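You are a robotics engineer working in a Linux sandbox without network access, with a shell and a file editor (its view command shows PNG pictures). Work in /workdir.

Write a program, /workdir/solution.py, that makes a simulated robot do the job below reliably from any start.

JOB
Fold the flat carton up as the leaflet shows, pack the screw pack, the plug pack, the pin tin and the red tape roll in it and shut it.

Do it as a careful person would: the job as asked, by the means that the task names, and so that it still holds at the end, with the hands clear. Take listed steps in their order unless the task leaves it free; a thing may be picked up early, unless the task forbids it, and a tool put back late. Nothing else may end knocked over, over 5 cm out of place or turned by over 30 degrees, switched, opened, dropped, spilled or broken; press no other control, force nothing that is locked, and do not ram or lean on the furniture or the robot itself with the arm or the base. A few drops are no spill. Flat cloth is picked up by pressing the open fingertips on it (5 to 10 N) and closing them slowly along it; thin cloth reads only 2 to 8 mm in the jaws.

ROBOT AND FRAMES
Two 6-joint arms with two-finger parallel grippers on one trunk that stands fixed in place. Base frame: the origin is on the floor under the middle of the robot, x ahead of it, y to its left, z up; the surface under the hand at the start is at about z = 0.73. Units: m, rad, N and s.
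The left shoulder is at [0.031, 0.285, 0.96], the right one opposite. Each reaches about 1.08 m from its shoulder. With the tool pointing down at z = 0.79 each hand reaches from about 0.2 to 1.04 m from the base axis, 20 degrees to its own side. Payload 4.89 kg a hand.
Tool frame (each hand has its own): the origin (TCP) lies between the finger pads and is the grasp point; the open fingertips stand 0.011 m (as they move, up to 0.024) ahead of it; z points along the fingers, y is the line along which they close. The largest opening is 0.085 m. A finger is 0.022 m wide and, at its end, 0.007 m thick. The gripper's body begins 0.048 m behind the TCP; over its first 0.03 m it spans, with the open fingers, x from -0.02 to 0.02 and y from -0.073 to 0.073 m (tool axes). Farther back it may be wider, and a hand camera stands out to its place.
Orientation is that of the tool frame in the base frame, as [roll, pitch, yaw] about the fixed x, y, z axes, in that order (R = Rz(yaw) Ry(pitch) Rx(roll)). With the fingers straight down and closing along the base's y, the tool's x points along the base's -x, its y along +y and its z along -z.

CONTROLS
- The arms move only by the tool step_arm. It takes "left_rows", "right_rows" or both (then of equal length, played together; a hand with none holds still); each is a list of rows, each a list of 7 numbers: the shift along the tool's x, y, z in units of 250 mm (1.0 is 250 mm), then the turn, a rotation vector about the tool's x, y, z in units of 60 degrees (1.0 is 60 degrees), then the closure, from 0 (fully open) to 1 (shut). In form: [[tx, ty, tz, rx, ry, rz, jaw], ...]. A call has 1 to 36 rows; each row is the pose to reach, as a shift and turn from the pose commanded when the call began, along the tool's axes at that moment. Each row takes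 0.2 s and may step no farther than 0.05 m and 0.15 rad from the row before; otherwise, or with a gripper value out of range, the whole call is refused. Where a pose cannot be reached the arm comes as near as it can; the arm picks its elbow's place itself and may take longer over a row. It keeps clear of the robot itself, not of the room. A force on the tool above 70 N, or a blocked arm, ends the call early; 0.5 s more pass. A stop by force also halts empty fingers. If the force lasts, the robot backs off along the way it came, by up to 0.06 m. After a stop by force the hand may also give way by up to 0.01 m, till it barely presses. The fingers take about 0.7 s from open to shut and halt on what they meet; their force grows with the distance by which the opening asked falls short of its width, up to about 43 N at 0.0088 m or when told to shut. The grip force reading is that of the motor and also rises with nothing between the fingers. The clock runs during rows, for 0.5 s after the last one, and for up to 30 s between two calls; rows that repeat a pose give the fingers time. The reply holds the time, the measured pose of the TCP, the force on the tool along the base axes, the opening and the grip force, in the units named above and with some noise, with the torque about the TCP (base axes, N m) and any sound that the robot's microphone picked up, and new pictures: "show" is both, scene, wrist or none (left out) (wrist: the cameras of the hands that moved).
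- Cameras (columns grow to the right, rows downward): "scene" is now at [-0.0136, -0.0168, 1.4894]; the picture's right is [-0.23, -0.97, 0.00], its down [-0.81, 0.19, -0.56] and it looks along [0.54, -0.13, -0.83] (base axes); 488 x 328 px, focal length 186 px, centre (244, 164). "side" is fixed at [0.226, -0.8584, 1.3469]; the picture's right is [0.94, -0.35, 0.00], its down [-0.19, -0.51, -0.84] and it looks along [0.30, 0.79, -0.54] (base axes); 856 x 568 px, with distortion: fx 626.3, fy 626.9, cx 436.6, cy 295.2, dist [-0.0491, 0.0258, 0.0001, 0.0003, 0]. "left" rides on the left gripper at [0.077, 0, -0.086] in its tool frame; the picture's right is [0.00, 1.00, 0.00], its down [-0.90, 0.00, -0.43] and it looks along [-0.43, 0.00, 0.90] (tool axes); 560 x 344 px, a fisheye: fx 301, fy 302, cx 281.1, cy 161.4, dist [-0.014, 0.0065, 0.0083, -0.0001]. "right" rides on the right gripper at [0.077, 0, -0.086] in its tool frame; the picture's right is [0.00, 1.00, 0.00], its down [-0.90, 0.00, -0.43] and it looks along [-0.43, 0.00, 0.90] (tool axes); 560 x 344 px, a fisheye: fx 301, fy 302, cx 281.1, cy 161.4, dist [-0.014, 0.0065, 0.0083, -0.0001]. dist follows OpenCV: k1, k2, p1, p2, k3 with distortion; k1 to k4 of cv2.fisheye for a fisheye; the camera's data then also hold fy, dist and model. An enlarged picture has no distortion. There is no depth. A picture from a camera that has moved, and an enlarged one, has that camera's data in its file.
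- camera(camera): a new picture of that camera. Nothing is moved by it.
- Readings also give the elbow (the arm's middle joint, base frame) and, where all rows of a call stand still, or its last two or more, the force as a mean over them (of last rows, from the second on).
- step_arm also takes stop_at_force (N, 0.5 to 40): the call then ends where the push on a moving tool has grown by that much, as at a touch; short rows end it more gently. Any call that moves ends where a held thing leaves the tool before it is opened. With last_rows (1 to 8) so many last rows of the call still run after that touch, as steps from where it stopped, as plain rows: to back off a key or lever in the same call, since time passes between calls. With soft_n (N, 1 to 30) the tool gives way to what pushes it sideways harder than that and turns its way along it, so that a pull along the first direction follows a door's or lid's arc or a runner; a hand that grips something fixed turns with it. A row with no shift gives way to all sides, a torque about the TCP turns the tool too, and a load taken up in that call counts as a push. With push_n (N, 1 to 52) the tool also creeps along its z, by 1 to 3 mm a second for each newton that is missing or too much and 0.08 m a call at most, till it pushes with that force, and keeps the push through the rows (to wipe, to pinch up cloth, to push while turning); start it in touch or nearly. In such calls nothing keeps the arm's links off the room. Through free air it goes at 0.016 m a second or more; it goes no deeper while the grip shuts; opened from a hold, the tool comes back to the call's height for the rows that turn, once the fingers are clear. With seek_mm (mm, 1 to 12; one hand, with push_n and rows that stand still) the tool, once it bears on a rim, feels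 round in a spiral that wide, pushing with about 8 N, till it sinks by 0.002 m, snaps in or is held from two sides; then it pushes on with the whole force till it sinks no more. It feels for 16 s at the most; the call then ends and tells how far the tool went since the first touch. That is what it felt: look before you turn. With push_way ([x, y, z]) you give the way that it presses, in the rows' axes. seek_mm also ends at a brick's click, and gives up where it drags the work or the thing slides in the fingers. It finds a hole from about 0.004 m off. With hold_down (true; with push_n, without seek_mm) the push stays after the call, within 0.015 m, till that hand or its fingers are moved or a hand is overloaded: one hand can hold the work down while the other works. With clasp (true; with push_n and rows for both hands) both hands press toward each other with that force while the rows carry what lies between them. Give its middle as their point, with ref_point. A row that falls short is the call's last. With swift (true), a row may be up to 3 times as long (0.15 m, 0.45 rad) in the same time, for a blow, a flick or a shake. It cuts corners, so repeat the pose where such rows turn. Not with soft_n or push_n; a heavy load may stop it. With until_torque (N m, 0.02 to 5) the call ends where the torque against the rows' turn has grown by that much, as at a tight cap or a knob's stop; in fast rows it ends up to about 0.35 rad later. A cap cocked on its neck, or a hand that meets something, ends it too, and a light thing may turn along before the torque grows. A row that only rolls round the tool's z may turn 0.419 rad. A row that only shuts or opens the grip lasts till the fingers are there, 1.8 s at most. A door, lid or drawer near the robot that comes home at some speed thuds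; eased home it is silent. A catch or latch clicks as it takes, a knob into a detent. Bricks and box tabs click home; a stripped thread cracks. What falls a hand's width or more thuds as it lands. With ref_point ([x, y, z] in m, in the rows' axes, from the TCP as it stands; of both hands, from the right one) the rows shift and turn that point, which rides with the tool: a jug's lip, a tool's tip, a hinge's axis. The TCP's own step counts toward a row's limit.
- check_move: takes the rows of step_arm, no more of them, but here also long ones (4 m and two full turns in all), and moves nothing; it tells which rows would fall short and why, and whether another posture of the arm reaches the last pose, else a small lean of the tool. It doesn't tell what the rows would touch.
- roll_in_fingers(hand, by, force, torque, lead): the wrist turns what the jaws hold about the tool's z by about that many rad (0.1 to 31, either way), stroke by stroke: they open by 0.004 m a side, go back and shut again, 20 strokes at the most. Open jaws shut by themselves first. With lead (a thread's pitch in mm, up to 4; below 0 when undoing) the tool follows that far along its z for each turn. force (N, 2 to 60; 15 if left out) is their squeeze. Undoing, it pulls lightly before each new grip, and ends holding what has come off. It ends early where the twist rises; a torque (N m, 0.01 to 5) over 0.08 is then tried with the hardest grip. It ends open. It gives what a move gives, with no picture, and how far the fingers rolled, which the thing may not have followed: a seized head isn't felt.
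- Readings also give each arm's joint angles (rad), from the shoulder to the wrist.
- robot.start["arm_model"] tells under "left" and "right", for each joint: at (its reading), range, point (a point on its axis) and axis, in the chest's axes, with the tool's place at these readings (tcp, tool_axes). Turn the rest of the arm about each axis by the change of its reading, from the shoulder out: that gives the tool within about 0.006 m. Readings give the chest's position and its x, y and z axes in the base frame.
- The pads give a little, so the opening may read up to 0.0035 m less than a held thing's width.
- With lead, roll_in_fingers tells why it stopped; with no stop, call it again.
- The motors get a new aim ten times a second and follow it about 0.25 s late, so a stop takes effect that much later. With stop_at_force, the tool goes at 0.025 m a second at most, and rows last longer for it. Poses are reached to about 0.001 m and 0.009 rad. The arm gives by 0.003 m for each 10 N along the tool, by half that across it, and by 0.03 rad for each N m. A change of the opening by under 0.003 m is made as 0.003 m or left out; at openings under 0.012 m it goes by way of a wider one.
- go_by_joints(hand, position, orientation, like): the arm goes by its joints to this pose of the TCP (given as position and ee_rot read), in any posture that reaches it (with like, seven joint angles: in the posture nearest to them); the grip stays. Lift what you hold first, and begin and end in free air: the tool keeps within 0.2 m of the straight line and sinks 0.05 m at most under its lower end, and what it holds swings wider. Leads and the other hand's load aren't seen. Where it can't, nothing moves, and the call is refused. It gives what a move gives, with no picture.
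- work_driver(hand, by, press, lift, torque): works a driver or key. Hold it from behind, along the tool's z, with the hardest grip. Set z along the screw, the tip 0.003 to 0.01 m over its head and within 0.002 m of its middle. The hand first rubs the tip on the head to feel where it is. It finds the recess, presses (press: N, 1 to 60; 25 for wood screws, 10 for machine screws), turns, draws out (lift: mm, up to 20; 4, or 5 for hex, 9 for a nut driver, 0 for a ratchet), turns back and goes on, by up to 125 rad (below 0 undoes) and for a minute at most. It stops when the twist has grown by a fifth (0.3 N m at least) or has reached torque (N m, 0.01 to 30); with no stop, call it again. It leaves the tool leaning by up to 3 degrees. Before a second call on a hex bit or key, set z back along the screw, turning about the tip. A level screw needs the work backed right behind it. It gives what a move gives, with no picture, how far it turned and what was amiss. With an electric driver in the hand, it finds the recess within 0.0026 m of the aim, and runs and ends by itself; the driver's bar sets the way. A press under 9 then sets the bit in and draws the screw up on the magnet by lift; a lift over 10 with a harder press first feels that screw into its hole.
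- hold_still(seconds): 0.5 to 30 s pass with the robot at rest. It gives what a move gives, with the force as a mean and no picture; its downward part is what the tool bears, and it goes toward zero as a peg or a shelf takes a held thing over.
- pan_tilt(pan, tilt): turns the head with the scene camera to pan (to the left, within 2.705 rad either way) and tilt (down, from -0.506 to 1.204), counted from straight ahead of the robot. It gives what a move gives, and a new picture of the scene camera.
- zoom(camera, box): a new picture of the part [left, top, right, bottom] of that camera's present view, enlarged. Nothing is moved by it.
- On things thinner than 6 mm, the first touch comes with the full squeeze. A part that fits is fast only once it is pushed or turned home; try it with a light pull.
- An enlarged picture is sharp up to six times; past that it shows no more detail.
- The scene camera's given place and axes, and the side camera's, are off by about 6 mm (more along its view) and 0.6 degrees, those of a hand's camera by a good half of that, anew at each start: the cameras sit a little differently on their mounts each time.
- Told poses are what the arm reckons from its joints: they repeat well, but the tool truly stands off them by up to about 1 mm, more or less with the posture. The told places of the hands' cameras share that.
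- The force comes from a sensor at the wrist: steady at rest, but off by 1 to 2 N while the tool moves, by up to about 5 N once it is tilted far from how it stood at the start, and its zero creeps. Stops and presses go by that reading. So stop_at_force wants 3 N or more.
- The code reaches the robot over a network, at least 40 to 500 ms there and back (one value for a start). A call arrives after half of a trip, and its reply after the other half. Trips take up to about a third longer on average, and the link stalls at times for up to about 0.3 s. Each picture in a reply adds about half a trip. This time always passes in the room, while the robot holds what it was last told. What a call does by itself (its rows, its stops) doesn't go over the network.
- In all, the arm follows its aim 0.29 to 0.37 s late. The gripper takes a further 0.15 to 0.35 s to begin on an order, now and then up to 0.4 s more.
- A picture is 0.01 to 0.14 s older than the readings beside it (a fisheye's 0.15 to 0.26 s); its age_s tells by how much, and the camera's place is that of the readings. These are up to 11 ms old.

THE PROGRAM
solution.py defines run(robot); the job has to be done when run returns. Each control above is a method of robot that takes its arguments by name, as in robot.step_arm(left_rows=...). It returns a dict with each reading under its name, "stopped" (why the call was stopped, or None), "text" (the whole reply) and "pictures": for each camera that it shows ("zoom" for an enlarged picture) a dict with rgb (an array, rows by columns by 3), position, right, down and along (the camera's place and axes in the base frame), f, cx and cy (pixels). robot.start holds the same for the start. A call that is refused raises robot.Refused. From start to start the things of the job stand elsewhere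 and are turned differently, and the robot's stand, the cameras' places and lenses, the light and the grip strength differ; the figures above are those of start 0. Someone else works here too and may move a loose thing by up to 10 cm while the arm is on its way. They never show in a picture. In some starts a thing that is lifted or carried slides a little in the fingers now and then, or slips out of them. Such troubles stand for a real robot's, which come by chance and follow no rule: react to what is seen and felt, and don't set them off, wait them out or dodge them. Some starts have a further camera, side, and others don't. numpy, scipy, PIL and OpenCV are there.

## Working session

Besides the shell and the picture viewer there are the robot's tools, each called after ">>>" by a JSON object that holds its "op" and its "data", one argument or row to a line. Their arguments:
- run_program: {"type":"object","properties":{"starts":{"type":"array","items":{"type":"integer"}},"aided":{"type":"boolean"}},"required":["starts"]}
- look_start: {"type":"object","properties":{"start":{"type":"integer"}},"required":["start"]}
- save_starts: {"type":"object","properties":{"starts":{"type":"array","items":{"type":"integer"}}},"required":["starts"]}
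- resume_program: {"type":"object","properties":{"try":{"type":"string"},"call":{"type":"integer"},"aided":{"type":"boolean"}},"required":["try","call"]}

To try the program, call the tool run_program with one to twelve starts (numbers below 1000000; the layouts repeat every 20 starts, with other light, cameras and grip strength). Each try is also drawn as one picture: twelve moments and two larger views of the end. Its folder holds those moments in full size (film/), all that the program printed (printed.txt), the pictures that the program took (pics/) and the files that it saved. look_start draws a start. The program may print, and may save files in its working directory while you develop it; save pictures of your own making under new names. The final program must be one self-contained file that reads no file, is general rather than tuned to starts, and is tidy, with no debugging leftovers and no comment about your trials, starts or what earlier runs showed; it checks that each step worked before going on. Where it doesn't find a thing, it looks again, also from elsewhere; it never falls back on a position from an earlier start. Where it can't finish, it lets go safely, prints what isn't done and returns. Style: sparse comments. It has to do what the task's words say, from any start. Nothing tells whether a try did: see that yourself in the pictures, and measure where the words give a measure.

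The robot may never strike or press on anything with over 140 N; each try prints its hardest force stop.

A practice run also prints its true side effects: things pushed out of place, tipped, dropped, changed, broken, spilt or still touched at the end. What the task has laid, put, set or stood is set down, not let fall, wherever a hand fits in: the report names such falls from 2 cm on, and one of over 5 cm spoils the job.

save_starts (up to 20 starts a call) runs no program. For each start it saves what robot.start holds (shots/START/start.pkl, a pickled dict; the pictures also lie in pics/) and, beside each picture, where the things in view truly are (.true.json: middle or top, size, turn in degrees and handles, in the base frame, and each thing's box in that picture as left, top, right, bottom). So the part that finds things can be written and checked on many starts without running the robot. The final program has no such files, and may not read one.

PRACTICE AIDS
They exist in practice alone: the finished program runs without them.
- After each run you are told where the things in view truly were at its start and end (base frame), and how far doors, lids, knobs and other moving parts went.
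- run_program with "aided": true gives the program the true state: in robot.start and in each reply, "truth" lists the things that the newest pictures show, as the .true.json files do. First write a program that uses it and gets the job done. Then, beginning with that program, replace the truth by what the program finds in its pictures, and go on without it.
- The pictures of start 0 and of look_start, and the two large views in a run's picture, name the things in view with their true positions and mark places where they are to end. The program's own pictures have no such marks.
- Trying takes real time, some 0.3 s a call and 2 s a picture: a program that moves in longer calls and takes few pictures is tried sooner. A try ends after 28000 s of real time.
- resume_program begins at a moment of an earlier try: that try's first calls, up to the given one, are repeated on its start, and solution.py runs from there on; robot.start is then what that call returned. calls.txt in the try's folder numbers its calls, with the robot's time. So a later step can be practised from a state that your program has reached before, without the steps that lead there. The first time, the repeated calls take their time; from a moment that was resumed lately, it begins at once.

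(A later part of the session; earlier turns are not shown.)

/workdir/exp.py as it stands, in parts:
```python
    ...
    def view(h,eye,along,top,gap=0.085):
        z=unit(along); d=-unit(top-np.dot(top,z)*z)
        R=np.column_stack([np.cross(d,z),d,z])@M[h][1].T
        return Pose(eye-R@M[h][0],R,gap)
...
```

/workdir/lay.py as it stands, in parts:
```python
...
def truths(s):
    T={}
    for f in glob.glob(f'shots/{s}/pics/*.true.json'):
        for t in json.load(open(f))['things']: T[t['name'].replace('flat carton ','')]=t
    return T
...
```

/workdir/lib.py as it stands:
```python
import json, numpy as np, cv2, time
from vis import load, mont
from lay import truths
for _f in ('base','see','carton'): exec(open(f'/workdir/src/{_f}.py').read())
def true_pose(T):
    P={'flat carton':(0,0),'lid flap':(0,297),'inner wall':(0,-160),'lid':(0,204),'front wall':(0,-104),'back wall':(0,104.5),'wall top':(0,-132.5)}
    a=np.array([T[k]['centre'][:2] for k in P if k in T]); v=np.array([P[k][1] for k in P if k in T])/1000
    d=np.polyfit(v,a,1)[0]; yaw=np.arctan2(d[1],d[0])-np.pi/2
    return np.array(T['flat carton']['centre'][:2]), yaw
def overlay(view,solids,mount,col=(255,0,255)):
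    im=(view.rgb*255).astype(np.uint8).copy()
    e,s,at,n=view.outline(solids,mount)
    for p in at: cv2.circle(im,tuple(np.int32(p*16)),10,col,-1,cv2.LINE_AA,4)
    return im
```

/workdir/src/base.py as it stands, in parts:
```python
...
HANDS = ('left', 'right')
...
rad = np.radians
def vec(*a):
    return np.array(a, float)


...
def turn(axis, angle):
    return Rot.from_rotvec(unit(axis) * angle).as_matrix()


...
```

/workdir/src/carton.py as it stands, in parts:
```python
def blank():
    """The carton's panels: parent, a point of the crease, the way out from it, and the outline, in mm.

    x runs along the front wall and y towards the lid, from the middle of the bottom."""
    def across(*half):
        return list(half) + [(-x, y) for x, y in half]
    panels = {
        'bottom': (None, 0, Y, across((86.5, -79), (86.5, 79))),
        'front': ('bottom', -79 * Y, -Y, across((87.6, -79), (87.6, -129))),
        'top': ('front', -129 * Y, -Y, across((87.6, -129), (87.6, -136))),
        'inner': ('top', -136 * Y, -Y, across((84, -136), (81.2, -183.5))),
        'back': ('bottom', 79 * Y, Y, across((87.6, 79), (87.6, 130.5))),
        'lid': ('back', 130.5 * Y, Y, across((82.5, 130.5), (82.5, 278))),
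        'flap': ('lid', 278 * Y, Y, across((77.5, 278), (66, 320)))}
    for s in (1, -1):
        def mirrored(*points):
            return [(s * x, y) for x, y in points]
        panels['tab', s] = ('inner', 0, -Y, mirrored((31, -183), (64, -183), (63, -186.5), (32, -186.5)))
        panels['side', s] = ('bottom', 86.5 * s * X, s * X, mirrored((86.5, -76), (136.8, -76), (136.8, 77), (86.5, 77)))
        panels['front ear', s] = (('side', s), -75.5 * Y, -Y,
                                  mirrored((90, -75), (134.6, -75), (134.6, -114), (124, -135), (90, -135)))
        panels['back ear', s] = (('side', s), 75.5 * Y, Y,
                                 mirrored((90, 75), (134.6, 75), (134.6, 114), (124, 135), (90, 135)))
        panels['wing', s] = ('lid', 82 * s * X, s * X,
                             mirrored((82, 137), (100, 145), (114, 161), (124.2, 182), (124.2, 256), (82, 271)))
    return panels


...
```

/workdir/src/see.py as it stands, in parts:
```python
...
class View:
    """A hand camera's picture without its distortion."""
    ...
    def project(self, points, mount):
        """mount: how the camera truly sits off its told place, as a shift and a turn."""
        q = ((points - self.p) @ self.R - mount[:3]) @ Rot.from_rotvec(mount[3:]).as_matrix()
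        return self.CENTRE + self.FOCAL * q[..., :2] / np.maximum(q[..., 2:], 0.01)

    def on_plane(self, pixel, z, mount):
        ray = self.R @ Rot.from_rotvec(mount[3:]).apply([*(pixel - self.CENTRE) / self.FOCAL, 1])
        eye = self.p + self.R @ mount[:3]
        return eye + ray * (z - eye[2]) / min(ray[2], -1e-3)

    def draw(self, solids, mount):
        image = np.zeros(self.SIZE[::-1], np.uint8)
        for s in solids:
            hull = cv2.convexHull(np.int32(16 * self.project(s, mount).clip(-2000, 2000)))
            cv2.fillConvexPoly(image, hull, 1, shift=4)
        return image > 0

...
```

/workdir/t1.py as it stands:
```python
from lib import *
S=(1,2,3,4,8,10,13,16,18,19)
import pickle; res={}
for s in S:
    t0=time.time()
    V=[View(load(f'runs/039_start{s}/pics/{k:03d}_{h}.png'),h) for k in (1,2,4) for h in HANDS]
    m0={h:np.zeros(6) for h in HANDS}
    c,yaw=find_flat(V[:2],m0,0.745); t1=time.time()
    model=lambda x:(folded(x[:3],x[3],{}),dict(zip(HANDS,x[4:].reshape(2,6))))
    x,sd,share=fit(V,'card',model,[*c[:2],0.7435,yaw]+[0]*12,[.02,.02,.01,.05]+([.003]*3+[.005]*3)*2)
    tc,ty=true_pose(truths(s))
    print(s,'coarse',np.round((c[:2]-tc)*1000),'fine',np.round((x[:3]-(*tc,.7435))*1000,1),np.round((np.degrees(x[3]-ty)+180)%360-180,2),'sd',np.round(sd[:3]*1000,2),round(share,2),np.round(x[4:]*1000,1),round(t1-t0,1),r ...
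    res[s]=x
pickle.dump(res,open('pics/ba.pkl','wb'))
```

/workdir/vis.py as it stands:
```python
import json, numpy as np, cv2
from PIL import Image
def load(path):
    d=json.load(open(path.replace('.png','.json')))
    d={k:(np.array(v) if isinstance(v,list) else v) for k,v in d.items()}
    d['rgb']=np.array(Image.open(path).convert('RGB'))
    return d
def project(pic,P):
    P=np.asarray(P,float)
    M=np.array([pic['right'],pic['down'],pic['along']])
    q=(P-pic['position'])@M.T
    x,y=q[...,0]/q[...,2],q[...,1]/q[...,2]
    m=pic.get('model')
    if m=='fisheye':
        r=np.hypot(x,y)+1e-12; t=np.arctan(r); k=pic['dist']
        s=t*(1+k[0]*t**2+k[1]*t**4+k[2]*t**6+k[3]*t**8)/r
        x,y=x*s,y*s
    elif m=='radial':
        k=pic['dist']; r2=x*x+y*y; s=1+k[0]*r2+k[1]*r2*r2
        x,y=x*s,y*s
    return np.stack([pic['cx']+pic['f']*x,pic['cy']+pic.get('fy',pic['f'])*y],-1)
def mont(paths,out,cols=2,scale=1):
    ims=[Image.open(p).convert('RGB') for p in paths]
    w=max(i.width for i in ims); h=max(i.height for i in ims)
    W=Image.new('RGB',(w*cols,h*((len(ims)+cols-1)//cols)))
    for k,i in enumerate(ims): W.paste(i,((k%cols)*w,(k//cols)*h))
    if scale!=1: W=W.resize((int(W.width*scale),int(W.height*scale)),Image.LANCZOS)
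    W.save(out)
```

View /workdir/pics/m.png

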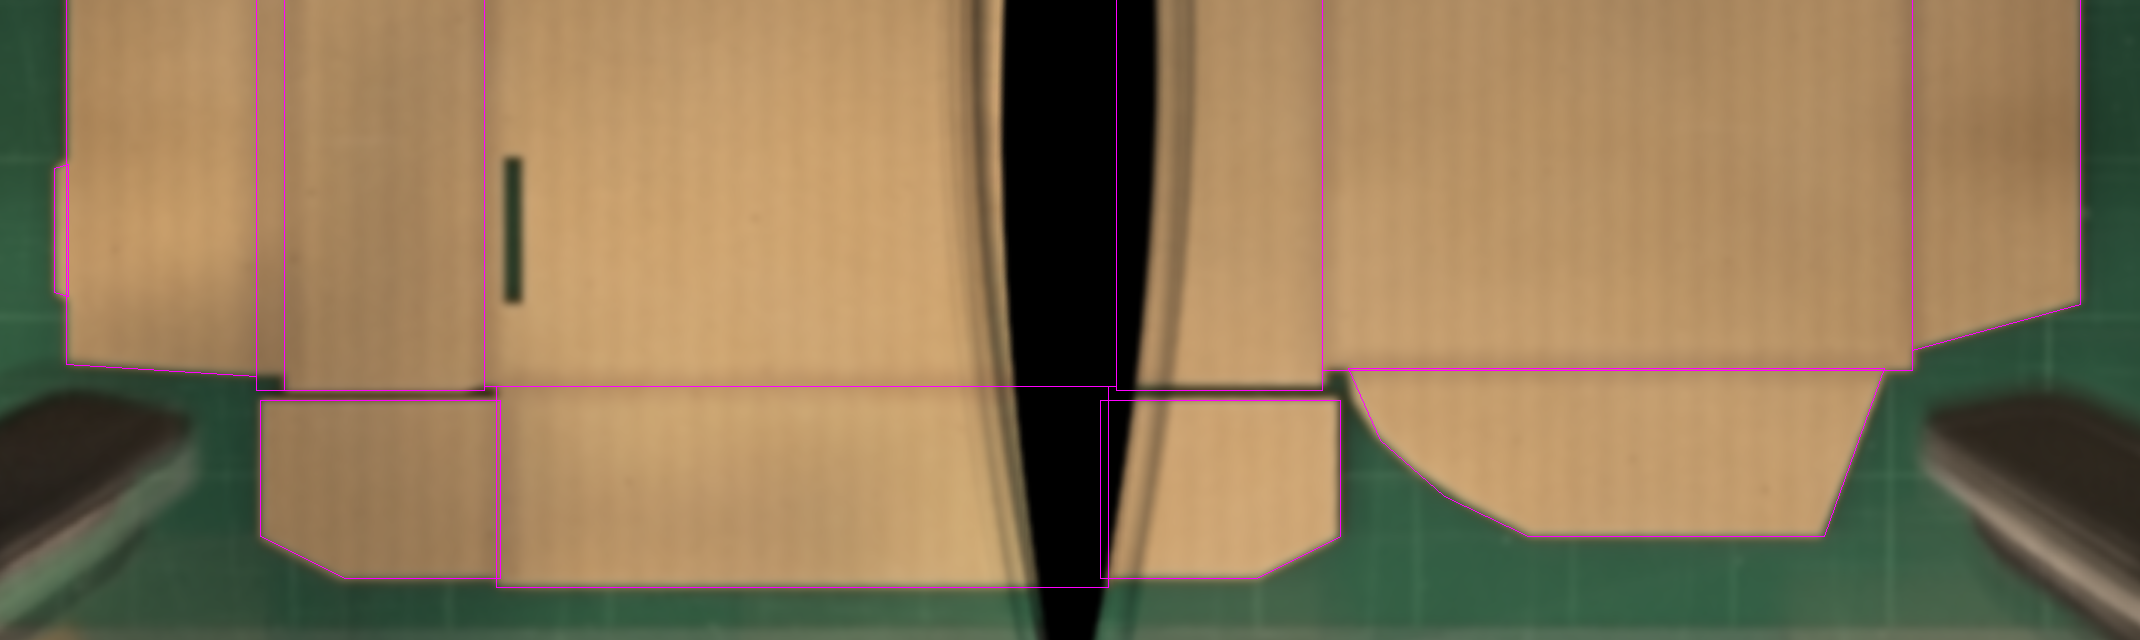

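```bash
cd /workdir && cat > t3.py <<'E'
from lib import *
from collections import defaultdict
D=defaultdict(list)
for s in range(20):
    T=truths(s); c,yaw=true_pose(T); R=turn(Z,yaw)[:2,:2]
    for k,t in T.items():
        if 'pivot' in t:
            D[k].append(np.r_[(np.array(t['pivot'][:2])-c)@R,(np.array(t['centre'][:2])-c)@R,(np.array(t['handles'][0][:2])-c)@R if t.get('handles') else (0,0), t['pivot'][2],t['centre'][2]]*1000)
for k,v in D.items(): print(f'{k:16s}',len(v),np.round(np.mean(v,0),1))
E
python3 t3.py
```

```text
inner wall       19 [  -0.  -135.9    0.  -160.7    0.  -177.3  743.   743. ]
left front ear   17 [-112.3  -75.6 -111.7 -105.  -101.5 -127.6  743.   743. ]
wall top         18 [  -0.  -129.1    0.  -132.7    0.     0.   743.   743. ]
left lid wing    15 [ -82.   203.5 -101.2  206.5 -116.1  218.1  743.   743. ]
front wall       16 [-1.000e-01 -7.910e+01 -0.000e+00 -1.042e+02  0.000e+00  0.000e+00
  7.430e+02  7.430e+02]
left side        7 [-8.650e+01  1.000e-01 -1.116e+02  2.000e-01  0.000e+00  0.000e+00
  7.430e+02  7.430e+02]
lid flap         20 [-0.000e+00  2.771e+02 -1.000e-01  2.977e+02 -1.000e-01  3.111e+02
  7.430e+02  7.430e+02]
right front ear  11 [ 112.2  -75.8  111.5 -104.9  107.  -127.8  743.   743. ]
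left back ear    10 [-112.3   75.6 -111.5  103.6 -101.5  125.2  743.   743. ]
lid              19 [-1.000e-01  1.292e+02  1.000e-01  2.033e+02  0.000e+00  0.000e+00
  7.430e+02  7.430e+02]
right lid wing   16 [ 82.  203.3 101.2 206.4 116.  218.  743.  743. ]
back wall        10 [ -0.   79.2  -0.  104.3   0.    0.  743.  743. ]
right back ear   7 [112.3  75.5 111.6 103.5 107.4 124.9 743.  743. ]
right side       4 [ 8.630e+01  0.000e+00  1.115e+02 -1.000e-01  0.000e+00  0.000e+00
  7.430e+02  7.430e+02]
```

```bash
cd /workdir && python3 - <<'E'
s=open('src/carton.py').read()
a=s.index("    panels = {"); b=s.index("    return panels")
s=s[:a]+'''    panels = {
        'bottom': (None, 0, Y, across((86.5, -79), (86.5, 79))),
        'front': ('bottom', -79 * Y, -Y, across((87.8, -79), (87.8, -129))),
        'top': ('front', -129 * Y, -Y, across((84, -129), (84, -136))),
        'inner': ('top', -136 * Y, -Y, across((84, -136), (81.2, -184.5))),
        'back': ('bottom', 79 * Y, Y, across((86.5, 79), (86.5, 129.2))),
        'lid': ('back', 129.2 * Y, Y, across((83, 129.2), (83, 277.5))),
        'flap': ('lid', 277.1 * Y, Y, across((77.5, 277.1), (66, 319.1)))}
    for s in (1, -1):
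        def mirrored(*points):
            return [(s * x, y) for x, y in points]
        side = 'side', s
        panels['tab', s] = 'inner', 0, -Y, mirrored((31, -184), (64, -184), (63, -187.5), (32, -187.5))
        panels[side] = 'bottom', 86.5 * s * X, s * X, mirrored((86.5, -77), (136.7, -77), (136.7, 77), (86.5, 77))
        panels['front ear', s] = side, -75.6 * Y, -Y, mirrored((90, -76), (134.8, -76), (134.8, -116), (124.4, -136), (90, -136))
        panels['back ear', s] = side, 75.6 * Y, Y, mirrored((90, 76), (134.7, 76), (134.7, 113), (124.4, 133.2), (90, 133.2))
        panels['wing', s] = 'lid', 82 * s * X, s * X, mirrored((82, 135), (99, 143), (113.5, 160), (124.2, 182),
                                                               (124.2, 255), (82, 270))
'''+s[b:]
open('src/carton.py','w').write(s)
E
python3 t1.py | cut -c1-75; cat > t3.py <<'E'
from lib import *
for s in range(20):
    T=truths(s); b=T.get('board'); l=T.get('leaflet'); c=T['flat carton']
    if not l: print(s,'no leaflet'); continue
    if s==0: print(l)
    R=turn(Z,rad(b['yaw']+90 if b else 0)); o=np.array(b['centre']) if b else np.zeros(3)
    if R[0,0]<0: R=R@turn(Z,np.pi)
    f=lambda t:np.round(((np.array(t['centre'])-o)@R)[:2]*1000).astype(int).tolist()
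    print(s,b and b['centre'][:2],b and b['yaw'],'leaf',f(l),l['yaw'],'cart',f(c),c['yaw'],[f(T[n])+[T[n]['tilt']] for n in ('screw pack','plug pack','pin tin','red tape roll') if n in T])
E
python3 t3.py
```

```text
1 coarse [-5. -1.] fine [0.3 0.1 2. ] -0.0 sd [0.18 0.15 0.54] 0.88 [-1.7  
2 coarse [ 5. -2.] fine [ 0.4  0.3 -0.3] 0.07 sd [0.18 0.14 0.53] 0.97 [ 3.
3 coarse [-2.  0.] fine [-1.2 -0.   1. ] 0.23 sd [0.18 0.14 0.52] 0.94 [ 3.
4 coarse [-6.  2.] fine [ 0.  -0.3 -0.9] 0.15 sd [0.17 0.14 0.53] 0.96 [-1.
8 coarse [-2. -2.] fine [-0.2  0.8 -0.1] 0.2 sd [0.18 0.14 0.53] 0.92 [-1.6
10 coarse [-1.  0.] fine [-0.5  0.5  0.4] -0.15 sd [0.18 0.14 0.53] 0.95 [-
13 coarse [-1.  0.] fine [-0.3 -0.4 -0.9] 0.29 sd [0.18 0.14 0.51] 0.97 [ -
16 coarse [-1. -3.] fine [-0.8 -0.9  0.9] 0.29 sd [0.2  0.15 0.55] 0.93 [-3
18 coarse [4. 3.] fine [-0.5  0.4  0.4] 0.24 sd [0.19 0.15 0.53] 0.95 [  4.
19 coarse [-2.  1.] fine [-0.2 -0.3 -0.3] 0.25 sd [0.19 0.15 0.54] 0.9 [ 0.
{'name': 'flat carton leaflet', 'centre': [0.75, -0.027, 0.863], 'size': [0.42, 0.193, 0.265], 'yaw': -88.0, 'tilt': 0, 'foot_top_z': [0.73, 0.995], 'box': [-8, 161, 282, 381]}
0 None None leaf [750, -27] -88.0 cart [435, -19] 179.0 [[620, 257, 22], [530, 293, 0], [560, -468, 0], [435, -402, 0]]
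1 no leaflet
2 None None leaf [783, 46] -90.0 cart [423, -34] -14.0 [[490, 412, 0], [370, 332, 0], [424, -284, 0], [579, -179, 0]]
3 no leaflet
4 no leaflet
5 no leaflet
6 no leaflet
7 no leaflet
8 no leaflet
9 no leaflet
10 no leaflet
11 None None leaf [813, 97] -89.0 cart [488, -123] -13.0 [[604, 305, 0], [469, 301, 0], [622, -355, 0], [489, -437, 0]]
12 no leaflet
13 None None leaf [764, -77] -90.0 cart [457, 64] 179.0 [[607, 357, 0], [486, 356, 0], [566, -425, 20], [491, -370, 0]]
14 no leaflet
15 no leaflet
16 no leaflet
17 no leaflet
18 [0.516, -0.038] -89.0 leaf [294, -1] -88.0 cart [-11, 71] -179.0 [[170, 374, 16], [-22, 412, 21], [168, -265, 29], [-62, -316, 0]]
19 no leaflet
```

```bash
cd /workdir && cat > src/items.py <<'E'


# Length, width and height; a round thing has no length.
ITEMS = {'screw pack': (0.056, 0.040, 0.020), 'plug pack': (0.058, 0.042, 0.020),
         'pin tin': (None, 0.048, 0.019), 'red tape roll': (None, 0.050, 0.019)}


def item_shape(name):
    """The corners of the part of a thing that has its colour."""
    length, width, height = ITEMS[name]
    if length:
        ring = np.array([(x, y) for x in (-length, length) for y in (-width, width)]) / 2
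    else:
        ring = width / 2 * np.array([(np.cos(a), np.sin(a)) for a in rad(np.arange(0, 360, 15))])
    return np.array([(x, y, z) for x, y in ring for z in (height / 2, 0.003 if name == 'pin tin' else -height / 2)])


def spot(view, name, mount, z):
    """Roughly where a picture shows a thing, or None."""
    mask = cv2.morphologyEx(np.uint8(view.mask(name)), cv2.MORPH_OPEN, np.ones((3, 3), np.uint8))
    mask = cv2.morphologyEx(mask, cv2.MORPH_CLOSE, np.ones((5, 5), np.uint8))
    best, place = 0.3, None
    for blob in cv2.findContours(mask, cv2.RETR_EXTERNAL, cv2.CHAIN_APPROX_SIMPLE)[0]:
        middle, size, _ = cv2.minAreaRect(blob)
        p = view.on_plane(vec(*middle), z, mount)
        whole = view.draw([item_shape(name) + p], mount).sum() + 1
        share = cv2.contourArea(cv2.convexHull(blob)) / whole
        if best < share < 1.7 and max(size) < 2.2 * np.sqrt(whole) and 0.15 < p[0] < 1.05 and abs(p[1]) < 0.8:
            best, place = share, p
    return place


def item_pose(views, name, mounts, near):
    """The middle and the axes of a thing that lies near this place, and how well its outline fits."""
    shape, best = item_shape(name), (None, None, -1)

    def axes(x):
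        return Rot.from_rotvec([x[3], x[4], 0]).as_matrix() @ turn(Z, x[5])

    def model(x):
        return [shape @ axes(x).T + x[:3]], mounts
    for yaw in rad([0, 45, 90, 135] if ITEMS[name][0] else [0]):
        for tilt in rad([(0, 0), (18, 0), (-18, 0), (0, 18), (0, -18)]):
            x, _, share = fit(views, name, model, [*near, *tilt, yaw], [0.02, 0.02, 0.006, 0.4, 0.4, 0.8], (14, 8, 4, 2))
            if share > best[2]:
                best = x[:3], axes(x), share
    return best
E
sed -i "s/('base','see','carton')/('base','see','carton','items')/" lib.py
cat > t4.py <<'E'
from lib import *
import pickle; res=pickle.load(open('pics/ba.pkl','rb'))
tiles=[]
for s,x in res.items():
    M=dict(zip(HANDS,x[4:].reshape(2,6))); T=truths(s); row=[]
    for n,h,ks in (('screw pack','left',(5,7)),('plug pack','left',(8,10)),('pin tin','right',(5,7)),('red tape roll','right',(8,10))):
        V=[View(load(f'runs/039_start{s}/pics/{k:03d}_{h}.png'),h) for k in ks]
        t0=time.time(); p=spot(V[0],n,M[h],0.752)
        if p is None: print(s,n,'none'); row+=[np.zeros((140,140,3),np.uint8)]*2; continue
        c,R,sh=item_pose(V,n,M,p); t=T[n]
        print(s,n[:4],np.round((p-t['centre'])*1000),np.round((c-t['centre'])*1000,1),'tilt',round(np.degrees(np.arccos(R[2,2]))),t['tilt'],'yaw',round((np.degrees(np.arctan2(R[1,0],R[0,0]))-t['yaw']+90)%180-90) if ITEMS[n][0] else '',round(sh,2),round(time.time()-t0,1))
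        for v in V:
            im=overlay(v,[item_shape(n)@R.T+c],M[h]); a,b=np.int32(v.project(c,M[h])); row.append(im[b-70:b+70,a-70:a+70])
    tiles.append(np.hstack(row))
cv2.imwrite('pics/m.png',np.vstack(tiles)[:,:,::-1])
E
python3 t4.py
```

```text
1 scre [2. 1. 2.] [0.9 0.4 0.6] tilt 19 19 yaw 1 0.98 1.6
1 plug [1. 1. 4.] [ 0.1 -0.5  1.6] tilt 14 14 yaw 0 0.99 1.6
1 pin  [ 3. -0.  1.] [1.5 0.5 2.8] tilt 4 0 yaw  0.95 0.4
1 red  [1. 0. 1.] [1.  0.5 3.2] tilt 1 0 yaw  0.99 0.5
2 scre [-0. -0.  0.] [-0.3 -0.3  1.4] tilt 2 0 yaw 0 1.0 1.6
2 plug [ 0. -1.  0.] [-0.4 -0.5  4.4] tilt 8 0 yaw -1 0.95 1.7
2 pin  [1. 1. 1.] [-0.6  1.1  0.9] tilt 1 0 yaw  1.0 0.4
2 red  [1. 1. 1.] [0.5 1.  1. ] tilt 1 0 yaw  1.0 0.6
3 scre [-0. -0.  3.] [-1.1 -0.1 -0.7] tilt 16 17 yaw -1 0.97 1.6
3 plug [-1. -0.  0.] [-1.8  0.6  4.8] tilt 8 0 yaw 1 0.89 1.7
3 pin  [ 1. -0.  1.] [ 0.3 -0.2  1.5] tilt 3 0 yaw  1.0 0.3
3 red  [ 1. -0.  1.] [ 0.5 -0.6  0.9] tilt 4 0 yaw  1.0 0.4
4 scre [-1.  1.  0.] [-0.4 -0.1 -2.2] tilt 13 0 yaw 0 0.96 1.6
4 plug [1. 0. 0.] [ 0.4 -0.1  2.8] tilt 9 0 yaw 0 0.98 1.6
4 pin  [-1. -0.  1.] [-1.  -0.6 -0.6] tilt 3 0 yaw  1.0 0.5
4 red  [-0. -0.  1.] [-0.4 -0.1 -2.1] tilt 6 0 yaw  0.96 0.4
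8 scre [-1.  0.  0.] [-0.9  0.4  0.8] tilt 2 0 yaw 0 0.97 1.6
8 plug [-2.  1.  3.] [-0.6  0.3  0.2] tilt 16 15 yaw 0 1.0 1.9
8 pin  [-0. -0.  1.] [-0.5 -0.2  1. ] tilt 3 0 yaw  0.99 0.4
8 red  [1. 0. 1.] [1.6 0.  0. ] tilt 11 0 yaw  1.0 0.4
10 scre [1. 1. 0.] [ 0.6 -0.1 -2. ] tilt 12 0 yaw 0 0.95 1.7
10 plug [1. 1. 4.] [1.4 1.7 5.2] tilt 27 16 yaw -1 0.95 1.6
10 pin  [ 2. -1.  1.] [-1.2  1.2  0.3] tilt 1 0 yaw  0.95 0.4
10 red  [-1.  1.  4.] [-1.1  1.4  0.4] tilt 23 23 yaw  0.98 0.5
13 scre [-1. -0.  0.] [-1.3 -0.4  1.7] tilt 11 0 yaw 1 0.96 1.7
13 plug [-1.  0.  0.] [-1.5  0.9  2.5] tilt 9 0 yaw 0 0.92 1.6
13 pin  [-0. -1.  5.] [ 0.2  0.3 -2.3] tilt 21 20 yaw  1.0 0.4
13 red  [0. 0. 1.] [ 0.8  0.  -0.3] tilt 4 0 yaw  1.0 0.4
16 scre [-1. -1.  0.] [-0.1 -0.9 -0.2] tilt 1 0 yaw 1 0.97 1.7Traceback (most recent call last):
  File "/workdir/t4.py", line 7, in <module>
    V=[View(load(f'runs/039_start{s}/pics/{k:03d}_{h}.png'),h) for k in ks]
            ~~~~^^^^^^^^^^^^^^^^^^^^^^^^^^^^^^^^^^^^^^^^^^^
  File "/workdir/vis.py", line 4, in load
    d=json.load(open(path.replace('.png','.json')))
                ~~~~^^^^^^^^^^^^^^^^^^^^^^^^^^^^^^
FileNotFoundError: [Errno 2] No such file or directory: 'runs/039_start16/pics/010_left.json'
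```

View /workdir/pics/m.png

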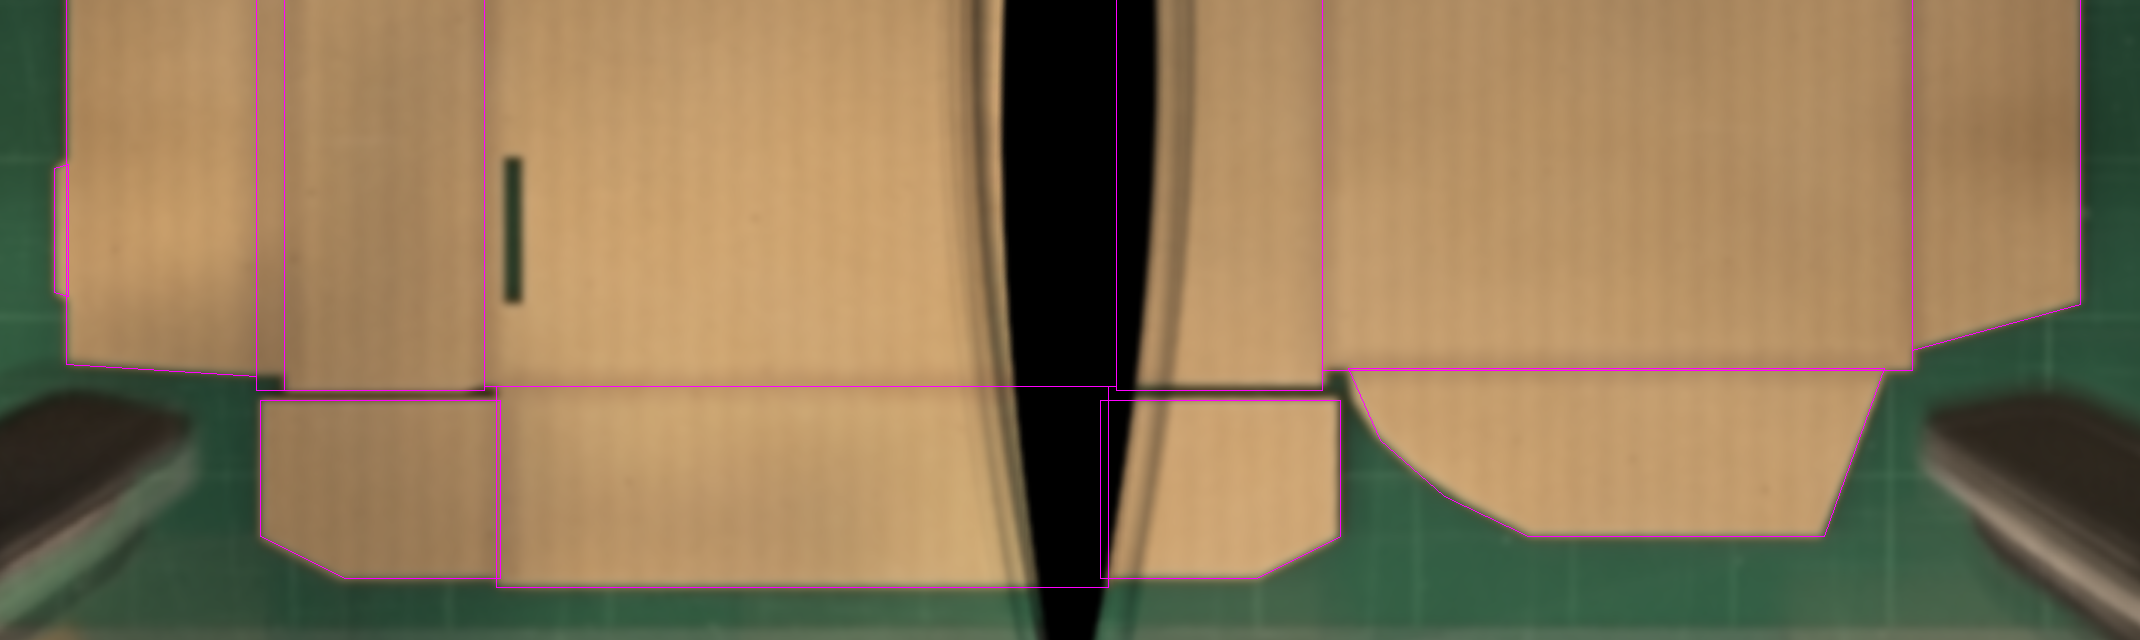

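```bash
cd /workdir && ls runs/039_start16/pics/*left.png runs/039_start18/pics/*left.png runs/039_start19/pics/*left.png | tr '\n' ' '; tail -12 runs/039_start16/printed.txt | cut -c1-200; cat runs/039_start16/calls.txt
python3 - <<'E'
s=open('/workdir/t4.py').read()
s=s.replace("V=[View(load(f'runs/039_start{s}/pics/{k:03d}_{h}.png'),h) for k in ks]","fs=sorted(glob.glob(f'runs/039_start{s}/pics/*_{h}.png')); V=[View(load(f),h) for f in (fs[4:6] if ks[0]==5 else fs[6:8])]").replace("import pickle","import glob,pickle")
open('/workdir/t4.py','w').write(s)
E
python3 t4.py | tail -12
```

```text
runs/039_start16/pics/000_left.png runs/039_start16/pics/001_left.png runs/039_start16/pics/002_left.png runs/039_start16/pics/004_left.png runs/039_start16/pics/005_left.png runs/039_start16/pics/007_left.png runs/039_start16/pics/008_left.png runs/039_start16/pics/009_left.png runs/039_start18/pics/000_left.png runs/039_start18/pics/001_left.png runs/039_start18/pics/002_left.png runs/039_start18/pics/004_left.png runs/039_start18/pics/005_left.png runs/039_start18/pics/007_left.png runs/039_start18/pics/008_left.png runs/039_start18/pics/010_left.png runs/039_start19/pics/000_left.png runs/039_start19/pics/001_left.png runs/039_start19/pics/002_left.png runs/039_start19/pics/004_left.png runs/039_start19/pics/005_left.png runs/039_start19/pics/007_left.png runs/039_start19/pics/008_left.png runs/039_start19/pics/010_left.png [look] t=11.9 rt=12 stop=None
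    l p=[462.4 398.3 881.6] err=[ 0.1 -0.2 -0.2] rerr=[-0.1 -0.3  0.1] F=[-1.1, 0.4, 0.3] gap=85.2 gf=0.1
    r p=[ 719.9 -279.7  878.2] err=[ 0.6 -0.3  0.1] rerr=[-0.1  0.   0.2] F=[-0.2, -0.5, 0.0] gap=85.2 gf=0.0
[look] t=14.3 rt=15 stop=None
    l p=[430.  398.  852.1] err=[0.  0.  0.1] rerr=[ 0.2  0.  -0.3] F=[0.0, 0.2, -0.1] gap=85.2 gf=0.0
    r p=[ 686.8 -278.9  849.5] err=[-0.2  0.1  0.5] rerr=[0.1 0.1 0.1] F=[-0.1, -1.1, 0.2] gap=85.2 gf=0.0
[look] t=16.7 rt=17 stop=None
    l p=[636.3 384.5 881.6] err=[-0.  -0.  -0.2] rerr=[-0.  -0.1  0. ] F=[-1.2, 0.4, 0.2] gap=85.2 gf=0.1
    r p=[ 527.1 -289.3  880.7] err=[-0.2  0.1  0.6] rerr=[ 0.1 -0.1 -0. ] F=[0.3, -0.5, -0.1] gap=85.2 gf=0.1
[look] t=19.7 rt=21 stop=None
    l p=[603.9 384.1 852.3] err=[-0.1  0.1  0.3] rerr=[0.1 0.  0.2] F=[-0.1, 0.0, 0.0] gap=85.2 gf=0.1
    r p=[ 495.1 -289.4  851.7] err=[ 0.1 -0.4  0.7] rerr=[ 0.2 -0.   0. ] F=[0.1, -1.3, 0.0] gap=85.2 gf=0.1
1 2.1 s step_arm
2 5.7 s step_arm
3 9.3 s step_arm
4 11.9 s step_arm
5 14.3 s step_arm
6 16.7 s step_arm
7 19.7 s step_arm
16 scre [-1. -1.  0.] [-0.1 -0.9 -0.2] tilt 1 0 yaw 1 0.97 1.7
16 plug [-0.  0.  0.] [-0.9 -1.1  4.1] tilt 7 0 yaw 0 0.91 1.4
16 pin  [2. 0. 3.] [-0.3 -0.1 -0.8] tilt 27 26 yaw  1.0 0.5
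16 red  [-0.  0.  1.] [-0.2  0.2  1.1] tilt 2 0 yaw  1.0 0.3
18 scre [-0.  0.  3.] [-0.4 -0.  -1.2] tilt 17 16 yaw 1 1.0 1.4
18 plug [-1. -0.  4.] [-0.5 -0.5  0.3] tilt 22 21 yaw 0 0.99 1.5
18 pin  [2. 1. 3.] [ 0.3  0.2 -0.6] tilt 30 29 yaw  1.0 0.3
18 red  [1. 1. 1.] [1.  0.7 0.9] tilt 3 0 yaw  0.99 0.5
19 scre [-1.  1.  0.] [-1.2  0.   2.1] tilt 9 0 yaw 0 0.98 1.5
19 plug [-1.  0.  0.] [-0.8 -0.3  3.3] tilt 11 0 yaw 0 0.98 1.6
19 pin  [-0. -0.  1.] [-0.1 -1.1  0.8] tilt 2 0 yaw  0.98 0.3
19 red  [ 1. -1.  1.] [ 1.2 -0.8  0.2] tilt 3 0 yaw  0.98 0.3
```

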